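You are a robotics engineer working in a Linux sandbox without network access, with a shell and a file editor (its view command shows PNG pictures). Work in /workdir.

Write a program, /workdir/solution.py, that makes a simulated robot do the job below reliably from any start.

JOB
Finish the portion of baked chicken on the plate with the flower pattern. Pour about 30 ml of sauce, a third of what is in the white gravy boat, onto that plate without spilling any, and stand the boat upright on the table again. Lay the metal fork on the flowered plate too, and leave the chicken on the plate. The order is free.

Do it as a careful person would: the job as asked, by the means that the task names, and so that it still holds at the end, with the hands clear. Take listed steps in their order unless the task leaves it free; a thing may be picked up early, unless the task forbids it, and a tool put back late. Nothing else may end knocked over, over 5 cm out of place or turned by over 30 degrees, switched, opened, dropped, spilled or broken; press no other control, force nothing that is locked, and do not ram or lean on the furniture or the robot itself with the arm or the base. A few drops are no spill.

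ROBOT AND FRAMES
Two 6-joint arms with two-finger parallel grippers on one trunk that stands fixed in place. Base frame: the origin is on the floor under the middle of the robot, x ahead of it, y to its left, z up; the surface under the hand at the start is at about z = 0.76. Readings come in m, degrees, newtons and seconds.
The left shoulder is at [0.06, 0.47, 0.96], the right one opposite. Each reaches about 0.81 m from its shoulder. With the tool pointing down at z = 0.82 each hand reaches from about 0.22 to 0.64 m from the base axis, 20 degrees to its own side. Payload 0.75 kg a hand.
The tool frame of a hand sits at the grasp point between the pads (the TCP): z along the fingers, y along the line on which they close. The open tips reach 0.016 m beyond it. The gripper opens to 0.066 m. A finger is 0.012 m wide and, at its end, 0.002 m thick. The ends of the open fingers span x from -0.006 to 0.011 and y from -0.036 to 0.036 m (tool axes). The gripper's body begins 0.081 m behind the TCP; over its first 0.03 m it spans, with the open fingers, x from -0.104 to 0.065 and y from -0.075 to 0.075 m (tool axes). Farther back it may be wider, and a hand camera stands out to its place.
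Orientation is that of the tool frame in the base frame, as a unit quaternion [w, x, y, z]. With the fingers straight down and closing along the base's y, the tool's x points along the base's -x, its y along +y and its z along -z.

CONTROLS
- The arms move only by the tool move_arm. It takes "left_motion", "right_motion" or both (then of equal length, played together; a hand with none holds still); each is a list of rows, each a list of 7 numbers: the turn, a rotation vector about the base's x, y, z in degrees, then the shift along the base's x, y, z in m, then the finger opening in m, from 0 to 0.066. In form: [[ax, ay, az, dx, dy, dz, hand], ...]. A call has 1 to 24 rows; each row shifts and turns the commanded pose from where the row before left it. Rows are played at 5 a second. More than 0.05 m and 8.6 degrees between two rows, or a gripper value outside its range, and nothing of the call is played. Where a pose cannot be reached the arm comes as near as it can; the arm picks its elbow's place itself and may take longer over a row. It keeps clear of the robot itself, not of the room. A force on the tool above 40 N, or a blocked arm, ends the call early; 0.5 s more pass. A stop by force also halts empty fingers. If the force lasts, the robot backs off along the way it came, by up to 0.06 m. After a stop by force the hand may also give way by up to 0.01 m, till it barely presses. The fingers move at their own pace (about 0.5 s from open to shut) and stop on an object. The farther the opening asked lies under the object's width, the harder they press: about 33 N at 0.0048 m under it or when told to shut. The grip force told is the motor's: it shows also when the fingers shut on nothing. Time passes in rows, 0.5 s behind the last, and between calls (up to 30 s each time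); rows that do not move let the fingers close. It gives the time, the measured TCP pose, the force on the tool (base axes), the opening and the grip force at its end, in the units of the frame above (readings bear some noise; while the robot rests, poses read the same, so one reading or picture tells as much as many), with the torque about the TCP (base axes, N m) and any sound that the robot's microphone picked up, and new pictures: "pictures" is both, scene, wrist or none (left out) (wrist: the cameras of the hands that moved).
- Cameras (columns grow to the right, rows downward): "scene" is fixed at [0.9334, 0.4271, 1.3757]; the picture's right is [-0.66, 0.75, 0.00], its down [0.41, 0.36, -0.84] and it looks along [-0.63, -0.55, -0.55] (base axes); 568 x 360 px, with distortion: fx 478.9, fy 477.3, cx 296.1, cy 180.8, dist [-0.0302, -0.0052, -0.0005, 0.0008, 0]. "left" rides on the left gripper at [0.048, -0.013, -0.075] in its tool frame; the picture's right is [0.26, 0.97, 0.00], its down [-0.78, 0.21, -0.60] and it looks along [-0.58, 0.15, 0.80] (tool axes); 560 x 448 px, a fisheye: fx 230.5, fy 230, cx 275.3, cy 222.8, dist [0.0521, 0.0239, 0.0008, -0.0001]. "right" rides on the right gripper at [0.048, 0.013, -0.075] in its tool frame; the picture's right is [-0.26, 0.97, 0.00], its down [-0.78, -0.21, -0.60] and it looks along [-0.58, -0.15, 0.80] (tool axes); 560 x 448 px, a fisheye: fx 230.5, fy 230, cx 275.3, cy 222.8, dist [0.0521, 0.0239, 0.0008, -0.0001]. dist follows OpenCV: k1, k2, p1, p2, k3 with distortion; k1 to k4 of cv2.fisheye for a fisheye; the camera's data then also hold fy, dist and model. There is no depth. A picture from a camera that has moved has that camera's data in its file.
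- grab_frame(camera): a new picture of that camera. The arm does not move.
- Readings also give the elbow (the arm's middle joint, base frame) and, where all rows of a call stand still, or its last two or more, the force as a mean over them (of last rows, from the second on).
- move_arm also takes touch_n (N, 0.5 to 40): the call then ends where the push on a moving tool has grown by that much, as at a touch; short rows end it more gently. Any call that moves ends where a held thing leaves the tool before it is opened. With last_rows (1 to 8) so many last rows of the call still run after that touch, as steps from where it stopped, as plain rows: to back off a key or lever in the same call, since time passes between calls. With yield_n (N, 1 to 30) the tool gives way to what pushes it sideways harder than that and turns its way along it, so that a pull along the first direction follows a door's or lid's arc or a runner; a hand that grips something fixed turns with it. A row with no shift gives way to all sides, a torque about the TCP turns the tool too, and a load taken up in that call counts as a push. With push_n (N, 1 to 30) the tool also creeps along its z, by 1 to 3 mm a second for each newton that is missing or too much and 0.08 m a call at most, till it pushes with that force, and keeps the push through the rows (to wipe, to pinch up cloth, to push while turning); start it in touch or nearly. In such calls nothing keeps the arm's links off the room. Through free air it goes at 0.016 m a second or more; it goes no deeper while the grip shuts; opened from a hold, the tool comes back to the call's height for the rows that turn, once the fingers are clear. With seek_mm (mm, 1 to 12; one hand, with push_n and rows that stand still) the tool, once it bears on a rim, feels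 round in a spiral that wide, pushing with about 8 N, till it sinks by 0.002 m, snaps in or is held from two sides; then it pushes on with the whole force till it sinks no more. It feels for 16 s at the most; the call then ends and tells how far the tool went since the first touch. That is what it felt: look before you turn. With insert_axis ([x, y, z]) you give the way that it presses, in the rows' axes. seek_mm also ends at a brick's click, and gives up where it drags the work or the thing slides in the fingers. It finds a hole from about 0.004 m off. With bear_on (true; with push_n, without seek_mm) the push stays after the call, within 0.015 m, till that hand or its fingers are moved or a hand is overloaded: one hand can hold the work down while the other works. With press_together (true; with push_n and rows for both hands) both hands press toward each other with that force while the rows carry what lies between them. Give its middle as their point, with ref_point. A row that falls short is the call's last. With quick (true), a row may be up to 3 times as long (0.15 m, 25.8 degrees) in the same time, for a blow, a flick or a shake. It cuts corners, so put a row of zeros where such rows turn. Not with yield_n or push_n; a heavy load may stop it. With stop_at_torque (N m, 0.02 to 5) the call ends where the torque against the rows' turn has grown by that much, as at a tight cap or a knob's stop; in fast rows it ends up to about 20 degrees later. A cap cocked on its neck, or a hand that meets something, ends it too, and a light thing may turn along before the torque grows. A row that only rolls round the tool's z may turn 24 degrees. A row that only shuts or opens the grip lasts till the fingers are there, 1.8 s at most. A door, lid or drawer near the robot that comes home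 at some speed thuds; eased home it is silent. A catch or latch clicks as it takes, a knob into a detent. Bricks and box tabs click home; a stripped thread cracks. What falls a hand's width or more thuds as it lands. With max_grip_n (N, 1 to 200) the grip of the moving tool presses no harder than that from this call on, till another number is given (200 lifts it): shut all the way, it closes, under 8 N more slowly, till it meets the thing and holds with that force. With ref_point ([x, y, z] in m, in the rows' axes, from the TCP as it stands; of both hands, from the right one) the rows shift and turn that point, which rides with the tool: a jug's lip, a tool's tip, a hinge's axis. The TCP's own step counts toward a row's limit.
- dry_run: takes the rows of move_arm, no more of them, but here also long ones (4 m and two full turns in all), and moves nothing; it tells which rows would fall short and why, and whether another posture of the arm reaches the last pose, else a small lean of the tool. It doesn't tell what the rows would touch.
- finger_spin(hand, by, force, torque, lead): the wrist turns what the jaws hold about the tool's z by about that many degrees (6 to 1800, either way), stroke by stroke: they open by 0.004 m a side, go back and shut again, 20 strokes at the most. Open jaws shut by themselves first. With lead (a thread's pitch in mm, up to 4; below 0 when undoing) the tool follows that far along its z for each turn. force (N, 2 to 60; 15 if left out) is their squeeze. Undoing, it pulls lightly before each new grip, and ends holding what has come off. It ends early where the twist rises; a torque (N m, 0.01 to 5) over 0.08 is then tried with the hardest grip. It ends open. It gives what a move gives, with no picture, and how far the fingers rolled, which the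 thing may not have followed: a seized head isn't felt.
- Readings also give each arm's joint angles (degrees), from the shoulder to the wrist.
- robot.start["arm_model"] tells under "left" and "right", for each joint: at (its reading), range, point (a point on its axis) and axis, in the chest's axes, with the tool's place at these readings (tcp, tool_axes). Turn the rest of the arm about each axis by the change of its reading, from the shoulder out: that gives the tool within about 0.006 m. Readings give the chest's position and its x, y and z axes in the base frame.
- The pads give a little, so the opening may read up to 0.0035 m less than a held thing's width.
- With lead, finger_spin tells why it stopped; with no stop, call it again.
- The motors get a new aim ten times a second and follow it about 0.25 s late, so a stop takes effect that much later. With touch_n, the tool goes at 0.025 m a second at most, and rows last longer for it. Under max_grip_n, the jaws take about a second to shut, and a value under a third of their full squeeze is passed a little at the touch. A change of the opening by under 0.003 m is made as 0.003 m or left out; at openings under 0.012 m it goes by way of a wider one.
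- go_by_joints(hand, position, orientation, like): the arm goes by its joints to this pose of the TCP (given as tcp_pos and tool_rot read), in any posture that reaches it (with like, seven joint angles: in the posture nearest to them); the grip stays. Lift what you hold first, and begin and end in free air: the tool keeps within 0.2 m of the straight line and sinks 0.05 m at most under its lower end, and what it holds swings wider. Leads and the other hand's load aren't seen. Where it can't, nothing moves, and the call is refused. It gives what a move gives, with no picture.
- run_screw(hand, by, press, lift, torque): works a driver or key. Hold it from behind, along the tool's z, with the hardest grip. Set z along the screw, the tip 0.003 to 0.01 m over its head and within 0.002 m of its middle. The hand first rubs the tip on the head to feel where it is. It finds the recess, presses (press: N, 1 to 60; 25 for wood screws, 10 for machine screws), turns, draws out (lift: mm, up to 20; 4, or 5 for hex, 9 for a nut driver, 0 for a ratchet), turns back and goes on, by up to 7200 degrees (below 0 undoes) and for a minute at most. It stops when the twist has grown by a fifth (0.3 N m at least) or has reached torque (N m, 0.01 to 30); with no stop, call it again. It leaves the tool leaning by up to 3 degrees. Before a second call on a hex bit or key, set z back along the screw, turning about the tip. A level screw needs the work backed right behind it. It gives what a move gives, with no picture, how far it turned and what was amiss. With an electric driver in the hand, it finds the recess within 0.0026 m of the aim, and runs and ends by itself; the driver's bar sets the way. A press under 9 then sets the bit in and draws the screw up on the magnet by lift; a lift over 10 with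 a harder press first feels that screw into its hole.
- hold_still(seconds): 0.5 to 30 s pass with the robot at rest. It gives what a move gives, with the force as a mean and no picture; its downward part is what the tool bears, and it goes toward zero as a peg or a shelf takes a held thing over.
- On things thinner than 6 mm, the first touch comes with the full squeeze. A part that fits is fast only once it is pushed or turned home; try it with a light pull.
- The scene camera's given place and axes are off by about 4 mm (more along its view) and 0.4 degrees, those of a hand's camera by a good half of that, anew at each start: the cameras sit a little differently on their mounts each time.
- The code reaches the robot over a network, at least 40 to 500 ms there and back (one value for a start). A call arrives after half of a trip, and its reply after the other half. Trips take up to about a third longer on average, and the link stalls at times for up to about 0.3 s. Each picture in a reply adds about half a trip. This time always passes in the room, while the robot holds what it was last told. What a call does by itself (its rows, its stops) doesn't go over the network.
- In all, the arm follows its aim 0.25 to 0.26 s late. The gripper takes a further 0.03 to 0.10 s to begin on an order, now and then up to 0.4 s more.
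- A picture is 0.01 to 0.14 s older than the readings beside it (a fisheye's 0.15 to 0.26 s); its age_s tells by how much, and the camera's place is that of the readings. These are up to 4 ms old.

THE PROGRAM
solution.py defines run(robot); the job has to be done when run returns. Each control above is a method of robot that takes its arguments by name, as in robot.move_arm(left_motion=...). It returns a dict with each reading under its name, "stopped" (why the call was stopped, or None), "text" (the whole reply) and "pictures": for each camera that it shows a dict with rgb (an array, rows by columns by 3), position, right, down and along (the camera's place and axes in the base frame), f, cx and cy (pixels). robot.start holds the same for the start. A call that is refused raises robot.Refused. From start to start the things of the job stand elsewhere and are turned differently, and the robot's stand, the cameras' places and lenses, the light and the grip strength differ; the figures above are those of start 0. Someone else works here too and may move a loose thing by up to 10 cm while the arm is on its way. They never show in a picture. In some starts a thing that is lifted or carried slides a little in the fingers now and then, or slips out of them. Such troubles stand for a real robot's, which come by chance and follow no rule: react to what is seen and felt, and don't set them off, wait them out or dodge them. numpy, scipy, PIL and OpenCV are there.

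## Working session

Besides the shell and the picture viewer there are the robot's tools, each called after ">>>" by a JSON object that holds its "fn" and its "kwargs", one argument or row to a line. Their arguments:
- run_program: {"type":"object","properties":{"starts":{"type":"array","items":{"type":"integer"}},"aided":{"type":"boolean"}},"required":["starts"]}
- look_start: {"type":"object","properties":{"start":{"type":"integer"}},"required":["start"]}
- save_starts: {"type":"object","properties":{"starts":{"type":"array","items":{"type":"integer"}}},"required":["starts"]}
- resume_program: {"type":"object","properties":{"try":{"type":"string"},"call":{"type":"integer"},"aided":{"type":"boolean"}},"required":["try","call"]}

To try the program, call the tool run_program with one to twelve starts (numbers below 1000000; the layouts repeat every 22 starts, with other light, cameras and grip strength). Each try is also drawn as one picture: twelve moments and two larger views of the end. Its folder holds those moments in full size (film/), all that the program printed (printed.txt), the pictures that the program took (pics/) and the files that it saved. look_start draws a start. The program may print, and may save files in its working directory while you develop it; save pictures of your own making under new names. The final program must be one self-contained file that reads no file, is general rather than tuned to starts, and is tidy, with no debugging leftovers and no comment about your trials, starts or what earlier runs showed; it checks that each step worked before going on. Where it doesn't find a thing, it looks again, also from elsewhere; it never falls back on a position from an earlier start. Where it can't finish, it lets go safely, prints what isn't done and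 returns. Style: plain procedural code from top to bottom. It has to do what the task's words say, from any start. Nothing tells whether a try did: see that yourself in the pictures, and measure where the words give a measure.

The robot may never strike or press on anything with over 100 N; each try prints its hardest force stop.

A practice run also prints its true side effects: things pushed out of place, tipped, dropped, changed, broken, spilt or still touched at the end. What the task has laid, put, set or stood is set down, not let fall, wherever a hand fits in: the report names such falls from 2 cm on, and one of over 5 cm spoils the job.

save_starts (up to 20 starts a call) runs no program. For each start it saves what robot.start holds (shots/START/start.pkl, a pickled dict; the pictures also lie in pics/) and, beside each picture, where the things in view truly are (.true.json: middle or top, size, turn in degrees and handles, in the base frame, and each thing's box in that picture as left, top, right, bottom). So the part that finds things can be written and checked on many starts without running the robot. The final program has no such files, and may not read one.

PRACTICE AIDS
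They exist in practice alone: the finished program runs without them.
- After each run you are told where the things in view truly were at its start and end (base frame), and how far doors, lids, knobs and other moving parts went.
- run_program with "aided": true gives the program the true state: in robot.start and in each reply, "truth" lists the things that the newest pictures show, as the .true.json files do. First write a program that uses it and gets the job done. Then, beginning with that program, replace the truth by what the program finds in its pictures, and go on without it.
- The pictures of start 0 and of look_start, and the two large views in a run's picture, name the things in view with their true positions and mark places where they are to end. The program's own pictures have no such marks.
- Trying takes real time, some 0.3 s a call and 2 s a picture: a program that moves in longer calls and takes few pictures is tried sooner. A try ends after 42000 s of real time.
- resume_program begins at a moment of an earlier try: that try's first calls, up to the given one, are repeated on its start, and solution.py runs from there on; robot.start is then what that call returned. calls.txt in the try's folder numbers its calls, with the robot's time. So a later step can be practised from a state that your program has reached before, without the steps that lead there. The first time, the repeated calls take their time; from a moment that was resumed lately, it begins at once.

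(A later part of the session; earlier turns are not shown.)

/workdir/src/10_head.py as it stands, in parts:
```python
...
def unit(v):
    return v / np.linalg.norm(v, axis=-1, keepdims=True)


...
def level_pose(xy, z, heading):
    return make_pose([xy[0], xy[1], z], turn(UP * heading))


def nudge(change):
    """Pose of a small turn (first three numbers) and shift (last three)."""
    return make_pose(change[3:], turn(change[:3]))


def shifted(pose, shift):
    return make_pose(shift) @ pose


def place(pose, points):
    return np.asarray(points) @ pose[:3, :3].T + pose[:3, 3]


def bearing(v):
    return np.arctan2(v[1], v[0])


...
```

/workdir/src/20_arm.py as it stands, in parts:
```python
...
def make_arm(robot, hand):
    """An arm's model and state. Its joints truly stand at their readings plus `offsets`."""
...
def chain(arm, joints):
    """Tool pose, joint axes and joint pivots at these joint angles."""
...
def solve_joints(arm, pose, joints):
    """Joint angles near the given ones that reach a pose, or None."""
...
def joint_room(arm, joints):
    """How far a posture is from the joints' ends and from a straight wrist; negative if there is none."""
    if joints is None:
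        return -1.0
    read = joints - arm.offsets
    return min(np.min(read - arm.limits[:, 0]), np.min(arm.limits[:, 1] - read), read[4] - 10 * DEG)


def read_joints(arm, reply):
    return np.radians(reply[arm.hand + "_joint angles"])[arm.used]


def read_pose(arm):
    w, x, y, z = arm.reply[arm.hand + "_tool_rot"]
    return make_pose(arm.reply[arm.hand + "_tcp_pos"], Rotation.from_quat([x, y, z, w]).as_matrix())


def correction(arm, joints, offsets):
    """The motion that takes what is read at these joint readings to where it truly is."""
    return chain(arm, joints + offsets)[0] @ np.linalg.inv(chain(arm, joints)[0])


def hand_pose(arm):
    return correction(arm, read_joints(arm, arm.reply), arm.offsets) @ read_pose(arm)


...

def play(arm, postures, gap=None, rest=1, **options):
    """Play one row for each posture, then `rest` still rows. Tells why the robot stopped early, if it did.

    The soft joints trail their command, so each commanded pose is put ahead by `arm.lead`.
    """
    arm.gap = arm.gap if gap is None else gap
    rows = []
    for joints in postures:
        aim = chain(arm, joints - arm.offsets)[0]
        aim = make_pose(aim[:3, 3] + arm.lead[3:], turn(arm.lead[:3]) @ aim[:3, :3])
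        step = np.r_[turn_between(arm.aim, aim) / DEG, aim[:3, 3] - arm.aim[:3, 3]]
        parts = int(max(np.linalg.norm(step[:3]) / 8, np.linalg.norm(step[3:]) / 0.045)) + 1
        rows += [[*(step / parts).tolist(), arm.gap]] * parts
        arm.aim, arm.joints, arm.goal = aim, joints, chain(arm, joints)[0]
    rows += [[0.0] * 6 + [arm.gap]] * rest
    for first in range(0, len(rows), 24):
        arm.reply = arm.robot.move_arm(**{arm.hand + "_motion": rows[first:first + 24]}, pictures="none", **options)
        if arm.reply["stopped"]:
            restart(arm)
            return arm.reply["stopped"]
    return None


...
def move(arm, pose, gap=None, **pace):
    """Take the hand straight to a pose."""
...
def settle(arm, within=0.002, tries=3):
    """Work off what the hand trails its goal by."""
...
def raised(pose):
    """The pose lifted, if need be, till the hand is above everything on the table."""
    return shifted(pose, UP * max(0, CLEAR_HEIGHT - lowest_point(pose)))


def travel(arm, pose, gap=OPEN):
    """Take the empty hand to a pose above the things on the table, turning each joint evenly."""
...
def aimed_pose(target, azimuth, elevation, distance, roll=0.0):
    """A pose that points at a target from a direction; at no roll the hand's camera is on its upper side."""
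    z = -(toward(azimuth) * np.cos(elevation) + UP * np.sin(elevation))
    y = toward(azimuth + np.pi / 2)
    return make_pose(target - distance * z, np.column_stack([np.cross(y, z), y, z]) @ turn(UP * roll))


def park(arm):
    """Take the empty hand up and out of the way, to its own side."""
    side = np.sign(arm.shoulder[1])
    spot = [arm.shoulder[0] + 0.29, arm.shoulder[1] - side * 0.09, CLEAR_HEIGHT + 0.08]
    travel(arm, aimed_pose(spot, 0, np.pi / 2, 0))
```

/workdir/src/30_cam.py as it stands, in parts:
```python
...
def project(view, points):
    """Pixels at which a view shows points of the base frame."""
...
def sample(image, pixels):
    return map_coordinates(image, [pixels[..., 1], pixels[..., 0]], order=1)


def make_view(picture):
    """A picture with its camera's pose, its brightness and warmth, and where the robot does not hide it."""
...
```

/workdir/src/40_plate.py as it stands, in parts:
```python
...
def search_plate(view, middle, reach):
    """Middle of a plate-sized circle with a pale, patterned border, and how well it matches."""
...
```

```bash
cd /workdir; cat > src/32_fit.py <<'E'
def take_view(robot, arm=None):
    """A new view from the scene camera or, set right by its calibration, from an arm's camera."""
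    name = arm.hand if arm else "scene"
    view = make_view(robot.grab_frame(camera=name)["pictures"][name])
    if arm:
        view.joints, view.tool = read_joints(arm, arm.reply), read_pose(arm)
        view.on_tool = np.linalg.inv(view.tool) @ view.pose
        view.pose = camera_pose(arm, view, arm.offsets, arm.mount)
    return view


def camera_pose(arm, view, offsets, mount):
    return correction(arm, view.joints, offsets) @ view.tool @ nudge(mount) @ view.on_tool


def any_edge(view, profiles):
    slopes = [np.gradient(sample(image, profiles).mean(2), axis=1) for image in (view.light, view.warmth)]
    return np.hypot(slopes[0], 1.5 * slopes[1])


def white_edge(view, profiles):
    """Edges that go from white to something darker or warmer."""
    return np.gradient(sample(1.5 * view.warmth - view.light, profiles).mean(2), axis=1)


def find_edges(view, pixels, normals, reach, strength):
    """How far along each normal the best edge lies, whether there is one, and whether the place is in sight."""
    steps = np.arange(-reach - 1, reach + 1.01, 0.5)
    sideways = np.linspace(-2, 2, 5)[:, None] * normals[:, None, None, ::-1] * [-1, 1]
    profiles = pixels[:, None, None] + steps[:, None, None] * normals[:, None, None] + sideways
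    slope = np.pad(strength(view, profiles), ((0, 0), (1, 1)), "edge")
    slope = np.maximum(slope[:, :-2] + 2 * slope[:, 1:-1] + slope[:, 2:], 0) / 4
    before, here, after = slope[:, :-2], slope[:, 1:-1], slope[:, 2:]
    merit = np.sqrt(here) * (here >= before) * (here >= after) * np.exp(-(steps[1:-1] / reach) ** 2)
    best = np.arange(len(pixels)), merit.argmax(1)
    shift = steps[1:-1][best[1]] + ((after - before) / (4 * (2 * here - before - after) + 1e-9))[best]
    in_sight = sample(view.clear, pixels) > 0.99
    return shift, in_sight & (merit[best] > 0) & (here[best] > 0.008) & (np.abs(shift) < reach), in_sight


def fit_outline(view, outline, spread_of, strength, reaches):
    """Find the small change of a model, each number within about `spread_of`, that lays its outline on edges.

    outline(change) gives a function from changes to points in the base frame, and the tangents there.
    Returns the change, the points that found an edge, and their share of those in sight.
    """
    change, prior = np.zeros(len(spread_of)), 1 / np.square(spread_of)
    for reach in reaches:
        points_at, tangents = outline(change)
        points = points_at(change)
        pixels = project(view, points)
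        along = unit(project(view, points + 1e-4 * tangents) - pixels + 1e-12)
        normals = along[:, ::-1] * [-1, 1]
        shift, found, in_sight = find_edges(view, pixels, normals, reach, strength)
        slopes = np.transpose([np.sum((project(view, points_at(change + step)) - pixels) * normals, 1) / 1e-5
                               for step in 1e-5 * np.eye(len(change))])
        step = np.zeros(len(change))
        for _ in range(4):
            weights = found / (1 + ((shift - slopes @ step) / (reach / 3)) ** 2) ** 2 / (reach / 2) ** 2
            step = np.linalg.solve(slopes.T @ (slopes * weights[:, None]) + np.diag(prior),
                                   slopes.T @ (weights * shift) - prior * change)
        change = change + step
    matched = found & (np.abs(shift - slopes @ step) < 1.2)
    return change, points_at(change)[matched], matched.sum() / max(in_sight.sum(), 0.3 * len(points))


E
cat > src/42_cal.py <<'E'
def find_plate(view, middle, reach, loose=False):
    """The plate's middle and points of its rim, or None. A loose fit allows for a camera that is not calibrated."""
    guess, score = search_plate(view, middle, reach)[:2]
    rim, tangents = AROUND * PLATE_RADIUS, np.cross(UP, AROUND)
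    spread_of = [4 * DEG, 4 * DEG, 1e-5, 0.02, 0.02, 0.02] if loose else [0.4 * DEG, 0.4 * DEG, 1e-5, 0.01, 0.01, 0.003]
    change, points, share = fit_outline(view, lambda _: (lambda c: guess + place(nudge(c), rim), tangents),
                                        spread_of, white_edge, (9, 7, 5, 3, 2, 2) if loose else (4, 3, 2, 2))
    print("   plate", round(score, 2), round(share, 2), len(points), (guess + change[3:]).round(4))  # DEV
    if score < 0.2 or share < 0.55:
        return None
    return guess + change[3:], points


def plate_views(arm, plate):
    """Poses from which an arm sees the plate from several sides, with the wrist turned differently."""
    poses = []
    for side, highest, roll in ((0, 75, 90), (40, 60, 180), (-40, 60, 180), (0, 55, -90)):
        for elevation in np.radians(np.arange(highest, 29, -5)):
            azimuth = bearing(arm.shoulder - plate) + side * DEG
            near = aimed_pose(plate, azimuth, elevation, 0.2, roll * DEG)
            pose = shifted(near, -near[:3, 2] * (raised(near) - near)[2, 3] / np.sin(elevation))
            if joint_room(arm, solve_joints(arm, pose, arm.home)) > 15 * DEG:
                poses.append(pose)
                break
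    return poses


def calibrate(arm, plate):
    """Find the offsets of an arm's joints and of its camera's mount from views of the plate's rim.

    Returns the plate's middle, or None if the views do not agree.
    """
    sights = []
    for pose in plate_views(arm, plate):
        travel(arm, pose)
        view = take_view(arm.robot, arm)
        seen = find_plate(view, plate, 0.08, loose=True)
        if seen:
            sights.append((view, unit(place(np.linalg.inv(view.pose), seen[1]))))
    return solve_calibration(arm, plate, sights)


def solve_calibration(arm, plate, sights):
    if len(sights) < 3:
        return None
    spread_of = np.r_[np.radians([1.5, 1, 1, 3, 3, 3]), [0.004] * 3, [0.0025] * 3, 0.009, 0.009, 0.001,
                      np.tile([0.002] * 3 + [0.0007] * 3, len(sights))]

    def misfit(scaled):
        offsets, mount, shift, wobbles = np.split(scaled * spread_of, [6, 12, 15])
        parts = [scaled]
        for (view, rays), wobble in zip(sights, wobbles.reshape(-1, 6)):
            camera = camera_pose(arm, view, offsets, mount + wobble)
            eye, rays = camera[:3, 3] - plate - shift, rays @ camera[:3, :3].T
            parts.append((np.linalg.norm(eye - rays * eye[2] / rays[:, 2:], axis=1) - PLATE_RADIUS) / 0.0016)
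        return np.concatenate(parts)

    plate = np.r_[plate[:2], TABLE + PLATE_HEIGHT]
    fit = least_squares(misfit, np.zeros(len(spread_of)))
    offsets, mount, shift, _ = np.split(fit.x * spread_of, [6, 12, 15])
    print("   cal", arm.hand, len(sights), "cost", round(2 * fit.cost, 1), (offsets / DEG).round(1), (mount[3:] * 1000).round(1), (plate + shift).round(4))  # DEV
    if 2 * fit.cost > 150:
        return None
    arm.offsets, arm.mount, arm.calibrated = offsets, mount, True
    restart_goal(arm)
    return plate + shift


E
python3 - <<'E'
s=open('/workdir/src/20_arm.py').read()
s=s.replace('''def play(arm''','''def restart_goal(arm):
    """Express the pose that was last commanded anew, after the offsets have changed."""
    arm.joints = solve_joints(arm, arm.aim, read_joints(arm, arm.reply)) + arm.offsets
    arm.goal = chain(arm, arm.joints)[0]


def play(arm''')
open('/workdir/src/20_arm.py','w').write(s)
E
cat > rec.py <<'E'

import pickle
np.set_printoptions(precision=4, suppress=True, linewidth=170)
class Rec:
    """records every call"""
    def __init__(s, robot):
        s.r = robot; s.start = robot.start; s.Refused = robot.Refused; s.log = [("start", {}, robot.start)]; s.truth = {}; s.extra = {}; s.note(robot.start)
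    def note(s, r):
        for t in r.get("truth") or []:
            if t["name"] != "baked chicken thigh": s.truth[t["name"]] = t
    def __getattr__(s, name):
        def call(**kw):
            r = getattr(s.r, name)(**kw); s.log.append((name, kw, r)); s.note(r); return r
        return call
    def save(s): pickle.dump((s.log, s.extra), open("log.pkl", "wb"))
_take_view = take_view
def take_view(robot, arm=None):
    v = _take_view(robot, arm); v.n = len(robot.log) - 1
    robot.extra[v.n] = dict(pose=v.pose, hand=arm.hand if arm else "scene", tool=hand_pose(arm) if arm else None, tag=getattr(robot, "tag", None) if "tag" in robot.__dict__ else None,
                            offsets=arm.offsets if arm else None, mount=arm.mount if arm else None, truth=dict(robot.truth))
    return v
_run = run
def run(robot):
    robot = Rec(robot)
    try: _run(robot)
    finally: robot.save()
E
cat > exp4.py <<'E'
def run(robot):
    arms = {h: make_arm(robot, h) for h in HANDS}
    for a in arms.values():
        move(a, raised(a.goal)); park(a)
    plate = find_plate(take_view(robot), [0.55, 0], 0.5)[0]
    print(robot.truth['flowered plate']['centre'])
    for a in arms.values():
        robot.tag = 'cal'
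        calibrate(a, plate)
        b = robot.truth['gravy boat']; hd = (b['yaw'] + 180) * DEG
        if (a.hand == 'left') == (b['yaw'] > 0):
            B = level_pose(b['centre'], TABLE, hd)
            robot.tag = 'boat'
            travel(a, raised(aimed_pose(place(B, [0, 0, 0.06]), hd + np.pi, 70 * DEG, 0.16))); take_view(robot, a)
            for d in (0.13, 0.06):
                move(a, aimed_pose(place(B, [-0.08, 0, 0.047]), hd + np.pi, 60 * DEG, d)); settle(a); take_view(robot, a)
            move(a, raised(a.goal))
        if a.hand == 'right':
            robot.tag = 'fork'
            f = robot.truth['dinner fork']
            travel(a, raised(aimed_pose(np.array(f['centre']), 0, 90 * DEG, 0.16))); take_view(robot, a)
        park(a)
E
cat src/*.py exp4.py rec.py > solution.py
```

```text
(no output)
```

>>> {"fn": "run_program", "kwargs": {
  "starts": [0,9,12],
  "aided": true
}}

```text
start 0: the program ran to its end; ended at 74 s after 37 calls; force stops 0; side effects: none; picture: runs/006_start0/film.png
truly, at the start (base frame, m): gravy boat middle [0.34, 0.115, 0.797], turned 90.0 degrees; flowered plate middle [0.54, 0.0, 0.771], turned 90.0 degrees; table top [0.58, 0.15, 0.76], turned 90.0 degrees; dinner fork middle [0.328, -0.112, 0.768], turned -123.0 degrees; pepper mill middle [0.41, -0.245, 0.85], turned 90.0 degrees; salt shaker middle [0.32, -0.25, 0.804], turned 90.0 degrees; tumbler middle [0.54, -0.27, 0.806], turned 90.0 degrees; lump of baked cheese with spinach middle [0.431, 0.276, 0.769]; baked cheese curd middle [0.46, 0.292, 0.768]; spinach clump middle [0.438, 0.327, 0.768]; baked chicken thigh middle [0.589, -0.027, 0.789]; dinner plate middle [0.43, -0.45, 0.779], turned 90.0 degrees; dinner plate middle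 [0.43, -0.45, 0.772], turned 90.0 degrees; tumbler middle [0.655, -0.26, 0.806], turned 90.0 degrees; baked cheese curd middle [0.508, 0.298, 0.767]; spinach clump middle [0.526, 0.334, 0.769]
truly, at the end (base frame, m): gravy boat middle [0.34, 0.115, 0.797], turned 90.0 degrees; flowered plate middle [0.54, 0.0, 0.771], turned 90.0 degrees; table top [0.58, 0.15, 0.76], turned 90.0 degrees; dinner fork middle [0.328, -0.112, 0.768], turned -123.0 degrees; pepper mill middle [0.41, -0.245, 0.85], turned 90.0 degrees; salt shaker middle [0.32, -0.25, 0.804], turned 90.0 degrees; lump of baked cheese with spinach middle [0.441, 0.397, 0.767]; spinach clump middle [0.438, 0.327, 0.768]; dinner plate middle [0.43, -0.45, 0.779], turned 90.0 degrees; dinner plate middle [0.43, -0.45, 0.772], turned 90.0 degrees; lump of baked cheese with spinach middle [0.431, 0.276, 0.769]; baked chicken thigh middle [0.5, 0.395, 0.776]; baked cheese curd middle [0.46, 0.292, 0.768]; spinach clump middle [0.526, 0.334, 0.769]; tumbler middle [0.54, -0.27, 0.806], turned 90.0 degrees; food box middle [0.36, 0.61, 0.791], turned 94.0 degrees
   plate 0.77 1.0 120 [ 0.5406 -0.0092  0.7774]
[0.54, 0.0, 0.771]
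   plate 0.58 0.92 110 [ 0.5505 -0.0064  0.7882]
   plate 0.55 0.9 108 [ 0.5444 -0.0129  0.7919]
   plate 0.52 0.91 109 [0.5448 0.0028 0.7775]
   plate 0.63 0.92 111 [ 0.5438 -0.0013  0.7875]
   cal left 4 cost 10.1 [-0.4  0.2 -0.3  2.1  1.6 -1.2] [-1.4  2.2  1. ] [ 0.5336 -0.004   0.7816]
   plate 0.61 0.96 112 [0.5311 0.0017 0.7753]
   plate 0.52 0.9 95 [0.5354 0.0081 0.7862]
   plate 0.68 0.9 108 [ 0.5342 -0.0086  0.7665]
   plate 0.66 0.85 96 [ 0.5376 -0.0018  0.7709]
   cal right 4 cost 15.6 [ 0.5  0.2 -0.1 -2.7 -0.8 -0.5] [ 0.1  0.4 -6.3] [ 0.5455 -0.0065  0.7809]

start 9: the program ran to its end; ended at 89 s after 36 calls; force stops 0; side effects: none; picture: runs/006_start9/film.png
truly, at the start (base frame, m): gravy boat middle [0.39, 0.165, 0.797], turned 90.0 degrees; flowered plate middle [0.59, 0.05, 0.771], turned 90.0 degrees; table top [0.63, 0.2, 0.76], turned 90.0 degrees; dinner fork middle [0.424, -0.119, 0.768], turned -175.0 degrees; salt shaker middle [0.37, -0.2, 0.804], turned 90.0 degrees; pepper mill middle [0.46, -0.195, 0.85], turned 90.0 degrees; lump of baked cheese with spinach middle [0.481, 0.326, 0.769]; baked cheese curd middle [0.51, 0.342, 0.768]; spinach clump middle [0.488, 0.377, 0.768]; baked cheese curd middle [0.558, 0.348, 0.767]; lump of baked cheese with spinach middle [0.491, 0.447, 0.767]; spinach clump middle [0.576, 0.384, 0.769]; baked chicken thigh middle [0.632, 0.321, 0.776]; baked chicken thigh middle [0.55, 0.445, 0.776]; spinach clump middle [0.606, 0.409, 0.772]; foil-lined baking pan middle [0.648, 0.351, 0.788], turned -10.0 degrees
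truly, at the end (base frame, m): gravy boat middle [0.39, 0.165, 0.797], turned 90.0 degrees; flowered plate middle [0.59, 0.05, 0.771], turned 90.0 degrees; table top [0.63, 0.2, 0.76], turned 90.0 degrees; dinner fork middle [0.424, -0.119, 0.768], turned -175.0 degrees; pepper mill middle [0.46, -0.195, 0.85], turned 90.0 degrees; dinner plate middle [0.48, -0.4, 0.779], turned 90.0 degrees; dinner plate middle [0.48, -0.4, 0.772], turned 90.0 degrees; salt shaker middle [0.37, -0.2, 0.804], turned 90.0 degrees; spinach clump middle [0.488, 0.377, 0.768]; lump of baked cheese with spinach middle [0.481, 0.326, 0.769]; lump of baked cheese with spinach middle [0.491, 0.447, 0.767]; baked cheese curd middle [0.51, 0.342, 0.768]; baked chicken thigh middle [0.55, 0.445, 0.776]; baked cheese curd middle [0.558, 0.348, 0.767]; lid middle [0.41, 0.66, 0.821], turned 94.0 degrees; spinach clump middle [0.576, 0.384, 0.769]
   plate 0.75 1.0 120 [0.5875 0.0493 0.7736]
[0.59, 0.05, 0.771]
   plate 0.56 0.91 109 [0.5993 0.0688 0.7708]
   plate 0.44 0.85 102 [0.6094 0.0654 0.7859]
   plate 0.33 0.93 103 [0.5834 0.0644 0.7593]
   plate 0.42 0.47 56 [0.5831 0.0613 0.7822]
   cal left 3 cost 14.0 [-0.5 -0.2 -0.   3.7 -2.5  7.1] [ 0.6  1.4 -3.1] [0.5957 0.0408 0.7813]
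   plate 0.56 0.87 104 [0.5831 0.0667 0.7877]
   plate 0.3 0.6 72 [0.5886 0.069  0.7848]
   plate 0.57 0.86 103 [0.5793 0.0654 0.774 ]
   plate 0.44 0.78 84 [0.5884 0.0619 0.7906]
   cal right 4 cost 300.1 [-0.4  0.  -0.3 -1.3  1.3 -2.9] [ 4.5 -0.5 -0.6] [0.5872 0.0505 0.7825]

start 12: the program ran to its end; ended at 78 s after 38 calls; force stops 0; side effects: none; picture: runs/006_start12/film.png
truly, at the start (base frame, m): gravy boat middle [0.344, 0.053, 0.797], turned -91.0 degrees; flowered plate middle [0.54, 0.05, 0.771], turned 90.0 degrees; table top [0.58, 0.2, 0.76], turned 90.0 degrees; dinner fork middle [0.397, -0.123, 0.768], turned 179.0 degrees; pepper mill middle [0.41, -0.195, 0.85], turned 90.0 degrees; salt shaker middle [0.32, -0.2, 0.804], turned 90.0 degrees; tumbler middle [0.54, -0.22, 0.806], turned 90.0 degrees; dinner plate middle [0.43, -0.4, 0.779], turned 90.0 degrees; dinner plate middle [0.43, -0.4, 0.772], turned 90.0 degrees; lump of baked cheese with spinach middle [0.431, 0.326, 0.769]; tumbler middle [0.655, -0.21, 0.806], turned 90.0 degrees; baked chicken thigh middle [0.589, 0.023, 0.789]; baked cheese curd middle [0.46, 0.342, 0.768]; spinach clump middle [0.438, 0.377, 0.768]; baked cheese curd middle [0.508, 0.348, 0.767]; baked chicken thigh middle [0.582, 0.321, 0.776]
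truly, at the end (base frame, m): gravy boat middle [0.344, 0.053, 0.797], turned -91.0 degrees; flowered plate middle [0.54, 0.05, 0.771], turned 90.0 degrees; table top [0.58, 0.2, 0.76], turned 90.0 degrees; dinner fork middle [0.397, -0.123, 0.768], turned 179.0 degrees; dinner plate middle [0.43, -0.4, 0.779], turned 90.0 degrees; pepper mill middle [0.41, -0.195, 0.85], turned 90.0 degrees; dinner plate middle [0.43, -0.4, 0.772], turned 90.0 degrees; spinach clump middle [0.438, 0.377, 0.768]; lump of baked cheese with spinach middle [0.431, 0.326, 0.769]; baked cheese curd middle [0.46, 0.342, 0.768]; lump of baked cheese with spinach middle [0.441, 0.447, 0.767]; salt shaker middle [0.32, -0.2, 0.804], turned 90.0 degrees; baked chicken thigh middle [0.5, 0.445, 0.776]; baked cheese curd middle [0.508, 0.348, 0.767]; spinach clump middle [0.526, 0.384, 0.769]; spinach clump middle [0.556, 0.409, 0.772]
   plate 0.77 1.0 120 [0.5332 0.0525 0.7809]
[0.54, 0.05, 0.771]
   plate 0.54 0.9 95 [0.5393 0.0376 0.7825]
   plate 0.62 0.91 109 [0.5343 0.038  0.7766]
   plate 0.49 0.91 109 [0.5437 0.04   0.7888]
   plate 0.63 0.91 109 [0.5404 0.0414 0.7866]
   cal left 4 cost 6.2 [ 0.3 -0.2  0.3 -1.6  1.2 -0.8] [-0.1  0.9 -1.9] [0.5353 0.0521 0.7814]
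   plate 0.65 0.96 115 [0.5348 0.0506 0.7742]
   plate 0.58 0.94 101 [0.5356 0.0526 0.7805]
   plate 0.63 0.57 69 [0.5284 0.0477 0.7787]
   plate 0.7 0.86 103 [0.5371 0.048  0.7707]
   cal right 4 cost 99.7 [ 0.9 -0.3  0.1 -1.6 -0.5 -1.1] [ 0.6  0.2 -1.9] [0.5362 0.0518 0.781 ]
```

```bash
cd /workdir; ls; ls runs; wc -l src/*.py; cat src/10_head.py src/20_arm.py
```

```text
ba.pkl
ba.py
ba2.pkl
cam.py
dev.py
exp1.py
exp2.py
exp3.py
exp4.py
kin.py
lib0.py
mont.py
pics
rec.py
runs
shape.pkl
shape.py
shots
shview.py
solution.py
src
start0
t1.py
t2.py
tab.py
v
003_start0
004_start0
005_start0
006_start0
006_start12
006_start9
   74 src/10_head.py
  204 src/20_arm.py
   74 src/30_cam.py
   66 src/32_fit.py
   22 src/40_plate.py
   68 src/42_cal.py
  508 total
"""Pour a third of the gravy boat's sauce onto the flowered plate and lay the fork on it.

Lengths are in metres and angles in radians unless a name says otherwise. A pose is a 4 x 4 matrix.
"""
from types import SimpleNamespace

import cv2
import numpy as np
from scipy.interpolate import CubicSpline
from scipy.ndimage import map_coordinates
from scipy.optimize import brentq, least_squares
from scipy.signal import fftconvolve
from scipy.spatial.transform import Rotation

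DEG = np.pi / 180
UP = np.array([0.0, 0.0, 1.0])
HANDS = ("left", "right")
TABLE = 0.76


class Trouble(Exception):
    """A step could not be done."""


# ---------------------------------------------------------------- geometry

def unit(v):
    return v / np.linalg.norm(v, axis=-1, keepdims=True)


def turn(rotation_vector):
    return Rotation.from_rotvec(rotation_vector).as_matrix()


def turn_between(start, end):
    """Rotation vector that takes one pose's axes to the other's."""
    return Rotation.from_matrix(end[:3, :3] @ start[:3, :3].T).as_rotvec()


def make_pose(position=(0, 0, 0), axes=np.eye(3)):
    pose = np.eye(4)
    pose[:3, :3], pose[:3, 3] = axes, position
    return pose


def level_pose(xy, z, heading):
    return make_pose([xy[0], xy[1], z], turn(UP * heading))


def nudge(change):
    """Pose of a small turn (first three numbers) and shift (last three)."""
    return make_pose(change[3:], turn(change[:3]))


def shifted(pose, shift):
    return make_pose(shift) @ pose


def place(pose, points):
    return np.asarray(points) @ pose[:3, :3].T + pose[:3, 3]


def bearing(v):
    return np.arctan2(v[1], v[0])


def toward(angle):
    return np.stack([np.cos(angle), np.sin(angle), np.zeros_like(angle)], -1)


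def wrap(angle):
    return (angle + np.pi) % (2 * np.pi) - np.pi


# ---------------------------------------------------------------- the arms

CLEAR_HEIGHT = TABLE + 0.23
OPEN = 0.066


def make_arm(robot, hand):
    """An arm's model and state. Its joints truly stand at their readings plus `offsets`."""
    model = robot.start["arm_model"][hand]
    used = [j for j, (low, high) in enumerate(model["range"]) if high > low]
    chest = make_pose(robot.start["chest position"], np.transpose(robot.start["chest axes"]))
    arm = SimpleNamespace(
        robot=robot, hand=hand, used=used, reply=robot.start, gap=OPEN,
        axes=unit(np.array(model["axis"])[used]) @ chest[:3, :3].T, pivots=place(chest, model["point"])[used],
        home=np.radians(model["at"])[used], limits=np.radians(model["range"])[used],
        home_pose=chest @ make_pose(model["tcp"], turn(Rotation.from_matrix(model["tool_axes"]).inv().as_rotvec())),
        offsets=np.zeros(6), mount=np.zeros(6), calibrated=False)
    arm.shoulder = arm.pivots[1]
    restart(arm)
    return arm


def chain(arm, joints):
    """Tool pose, joint axes and joint pivots at these joint angles."""
    axes, pivots, total = [], [], np.eye(4)
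    for rotation, axis, pivot in zip(turn(arm.axes * (joints - arm.home)[:, None]), arm.axes, arm.pivots):
        axes.append(total[:3, :3] @ axis)
        pivots.append(place(total, pivot))
        total = total @ make_pose(pivot - rotation @ pivot, rotation)
    return total @ arm.home_pose, np.array(axes), np.array(pivots)


def solve_joints(arm, pose, joints):
    """Joint angles near the given ones that reach a pose, or None."""
    for _ in range(40):
        now, axes, pivots = chain(arm, joints)
        error = np.r_[0.3 * turn_between(now, pose), pose[:3, 3] - now[:3, 3]]
        if np.linalg.norm(error) < 1e-4:
            return wrap(joints)
        slopes = np.hstack([0.3 * axes, np.cross(axes, now[:3, 3] - pivots)])
        step = np.linalg.solve(slopes @ slopes.T + 1e-5 * np.eye(6), slopes @ error)
        joints = joints + step * min(1, 0.5 / np.abs(step).max())
    return None


def joint_room(arm, joints):
    """How far a posture is from the joints' ends and from a straight wrist; negative if there is none."""
    if joints is None:
        return -1.0
    read = joints - arm.offsets
    return min(np.min(read - arm.limits[:, 0]), np.min(arm.limits[:, 1] - read), read[4] - 10 * DEG)


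def read_joints(arm, reply):
    return np.radians(reply[arm.hand + "_joint angles"])[arm.used]


def read_pose(arm):
    w, x, y, z = arm.reply[arm.hand + "_tool_rot"]
    return make_pose(arm.reply[arm.hand + "_tcp_pos"], Rotation.from_quat([x, y, z, w]).as_matrix())


def correction(arm, joints, offsets):
    """The motion that takes what is read at these joint readings to where it truly is."""
    return chain(arm, joints + offsets)[0] @ np.linalg.inv(chain(arm, joints)[0])


def hand_pose(arm):
    return correction(arm, read_joints(arm, arm.reply), arm.offsets) @ read_pose(arm)


def restart(arm):
    """Let the next motion begin from where the hand has got to."""
    arm.aim, arm.goal, arm.lead = read_pose(arm), hand_pose(arm), np.zeros(6)
    arm.joints = read_joints(arm, arm.reply) + arm.offsets


def restart_goal(arm):
    """Express the pose that was last commanded anew, after the offsets have changed."""
    arm.joints = solve_joints(arm, arm.aim, read_joints(arm, arm.reply)) + arm.offsets
    arm.goal = chain(arm, arm.joints)[0]


def play(arm, postures, gap=None, rest=1, **options):
    """Play one row for each posture, then `rest` still rows. Tells why the robot stopped early, if it did.

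    The soft joints trail their command, so each commanded pose is put ahead by `arm.lead`.
    """
    arm.gap = arm.gap if gap is None else gap
    rows = []
    for joints in postures:
        aim = chain(arm, joints - arm.offsets)[0]
        aim = make_pose(aim[:3, 3] + arm.lead[3:], turn(arm.lead[:3]) @ aim[:3, :3])
        step = np.r_[turn_between(arm.aim, aim) / DEG, aim[:3, 3] - arm.aim[:3, 3]]
        parts = int(max(np.linalg.norm(step[:3]) / 8, np.linalg.norm(step[3:]) / 0.045)) + 1
        rows += [[*(step / parts).tolist(), arm.gap]] * parts
        arm.aim, arm.joints, arm.goal = aim, joints, chain(arm, joints)[0]
    rows += [[0.0] * 6 + [arm.gap]] * rest
    for first in range(0, len(rows), 24):
        arm.reply = arm.robot.move_arm(**{arm.hand + "_motion": rows[first:first + 24]}, pictures="none", **options)
        if arm.reply["stopped"]:
            restart(arm)
            return arm.reply["stopped"]
    return None


def eased(count):
    """Shares of a way that start and end gently."""
    share = np.arange(1, count + 1) / count
    return share if count < 4 else (share + 3 * share ** 2 - 2 * share ** 3) / 2


def line_postures(arm, start, end, joints, speed=0.12, spin=30 * DEG, about=(0, 0, 0)):
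    """Postures, five a second, that take the tool point `about` straight from one pose to another, or None."""
    rotation, first, last = turn_between(start, end), place(start, about), place(end, about)
    count = int(5 * max(np.linalg.norm(last - first) / speed, np.linalg.norm(rotation) / spin)) + 1
    postures = [joints]
    for share in eased(count):
        axes = turn(share * rotation) @ start[:3, :3]
        joints = solve_joints(arm, make_pose(first + share * (last - first) - axes @ about, axes), postures[-1])
        if joint_room(arm, joints) < 0 or np.abs(joints - postures[-1]).max() > 2:
            return None
        postures.append(joints)
    return postures[1:]


def move(arm, pose, gap=None, **pace):
    """Take the hand straight to a pose."""
    postures = line_postures(arm, arm.goal, pose, arm.joints, **pace)
    if postures is None:
        raise Trouble(f"the {arm.hand} arm cannot reach where it has to go")
    stopped = play(arm, postures, gap)
    if stopped:
        raise Trouble(f"the {arm.hand} arm was stopped: {stopped}")


def settle(arm, within=0.002, tries=3):
    """Work off what the hand trails its goal by."""
    for _ in range(tries):
        now = hand_pose(arm)
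        error = np.r_[turn_between(now, arm.goal), arm.goal[:3, 3] - now[:3, 3]]
        if max(0.12 * np.linalg.norm(error[:3]), np.linalg.norm(error[3:])) < within:
            return
        arm.lead = np.clip(arm.lead + error, -np.repeat([0.15, 0.035], 3), np.repeat([0.15, 0.035], 3))
        if play(arm, [arm.joints]):
            raise Trouble(f"the {arm.hand} arm met something")


def hand_balls(gap):
    """Balls that cover the hand, but for its finger ends: middles in the tool frame, and radii."""
    balls = [[x, y, -0.092, 0.017] for x in (-0.016, 0.016) for y in np.linspace(-0.062, 0.062, 5)]
    for side in (-1, 1):
        balls += [[0, side * (gap / 2 + 0.004), -0.015, 0.013], [0.003, side * (gap / 2 + 0.008), -0.05, 0.026]]
    balls += [[-0.08, 0, -0.108, 0.033], [-0.04, 0, -0.11, 0.025], [0.05, 0, -0.08, 0.02],
              [0, 0, -0.14, 0.04], [0, 0, -0.2, 0.045]]
    return np.array(balls)[:, :3], np.array(balls)[:, 3]


def lowest_point(pose):
    middles, radii = hand_balls(OPEN)
    return min(np.min(place(pose, middles)[:, 2] - radii), pose[2, 3] - 0.03)


def raised(pose):
    """The pose lifted, if need be, till the hand is above everything on the table."""
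    return shifted(pose, UP * max(0, CLEAR_HEIGHT - lowest_point(pose)))


def travel(arm, pose, gap=OPEN):
    """Take the empty hand to a pose above the things on the table, turning each joint evenly."""
    end = solve_joints(arm, pose, arm.joints)
    if joint_room(arm, end) < 0:
        end = solve_joints(arm, pose, arm.home)
    if joint_room(arm, end) < 0:
        raise Trouble(f"the {arm.hand} arm cannot reach where it has to go")
    start, floor = arm.joints, min(lowest_point(arm.goal), lowest_point(pose), CLEAR_HEIGHT)
    count = int(max(np.max(np.abs(end - start) / np.radians([3, 3, 4, 6, 5, 6])),
                    np.linalg.norm(pose[:3, 3] - arm.goal[:3, 3]) / 0.03)) + 1
    postures = []
    for share in eased(count):
        joints = start + share * (end - start)
        between = chain(arm, joints)[0]
        lifted = solve_joints(arm, shifted(between, UP * max(0, floor - lowest_point(between))), joints)
        postures.append(joints if lifted is None else lifted)
    arm.lead = np.zeros(6)
    stopped = play(arm, postures, gap)
    if stopped:
        raise Trouble(f"the {arm.hand} arm was stopped: {stopped}")


def aimed_pose(target, azimuth, elevation, distance, roll=0.0):
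    """A pose that points at a target from a direction; at no roll the hand's camera is on its upper side."""
    z = -(toward(azimuth) * np.cos(elevation) + UP * np.sin(elevation))
    y = toward(azimuth + np.pi / 2)
    return make_pose(target - distance * z, np.column_stack([np.cross(y, z), y, z]) @ turn(UP * roll))


def park(arm):
    """Take the empty hand up and out of the way, to its own side."""
    side = np.sign(arm.shoulder[1])
    spot = [arm.shoulder[0] + 0.29, arm.shoulder[1] - side * 0.09, CLEAR_HEIGHT + 0.08]
    travel(arm, aimed_pose(spot, 0, np.pi / 2, 0))
```

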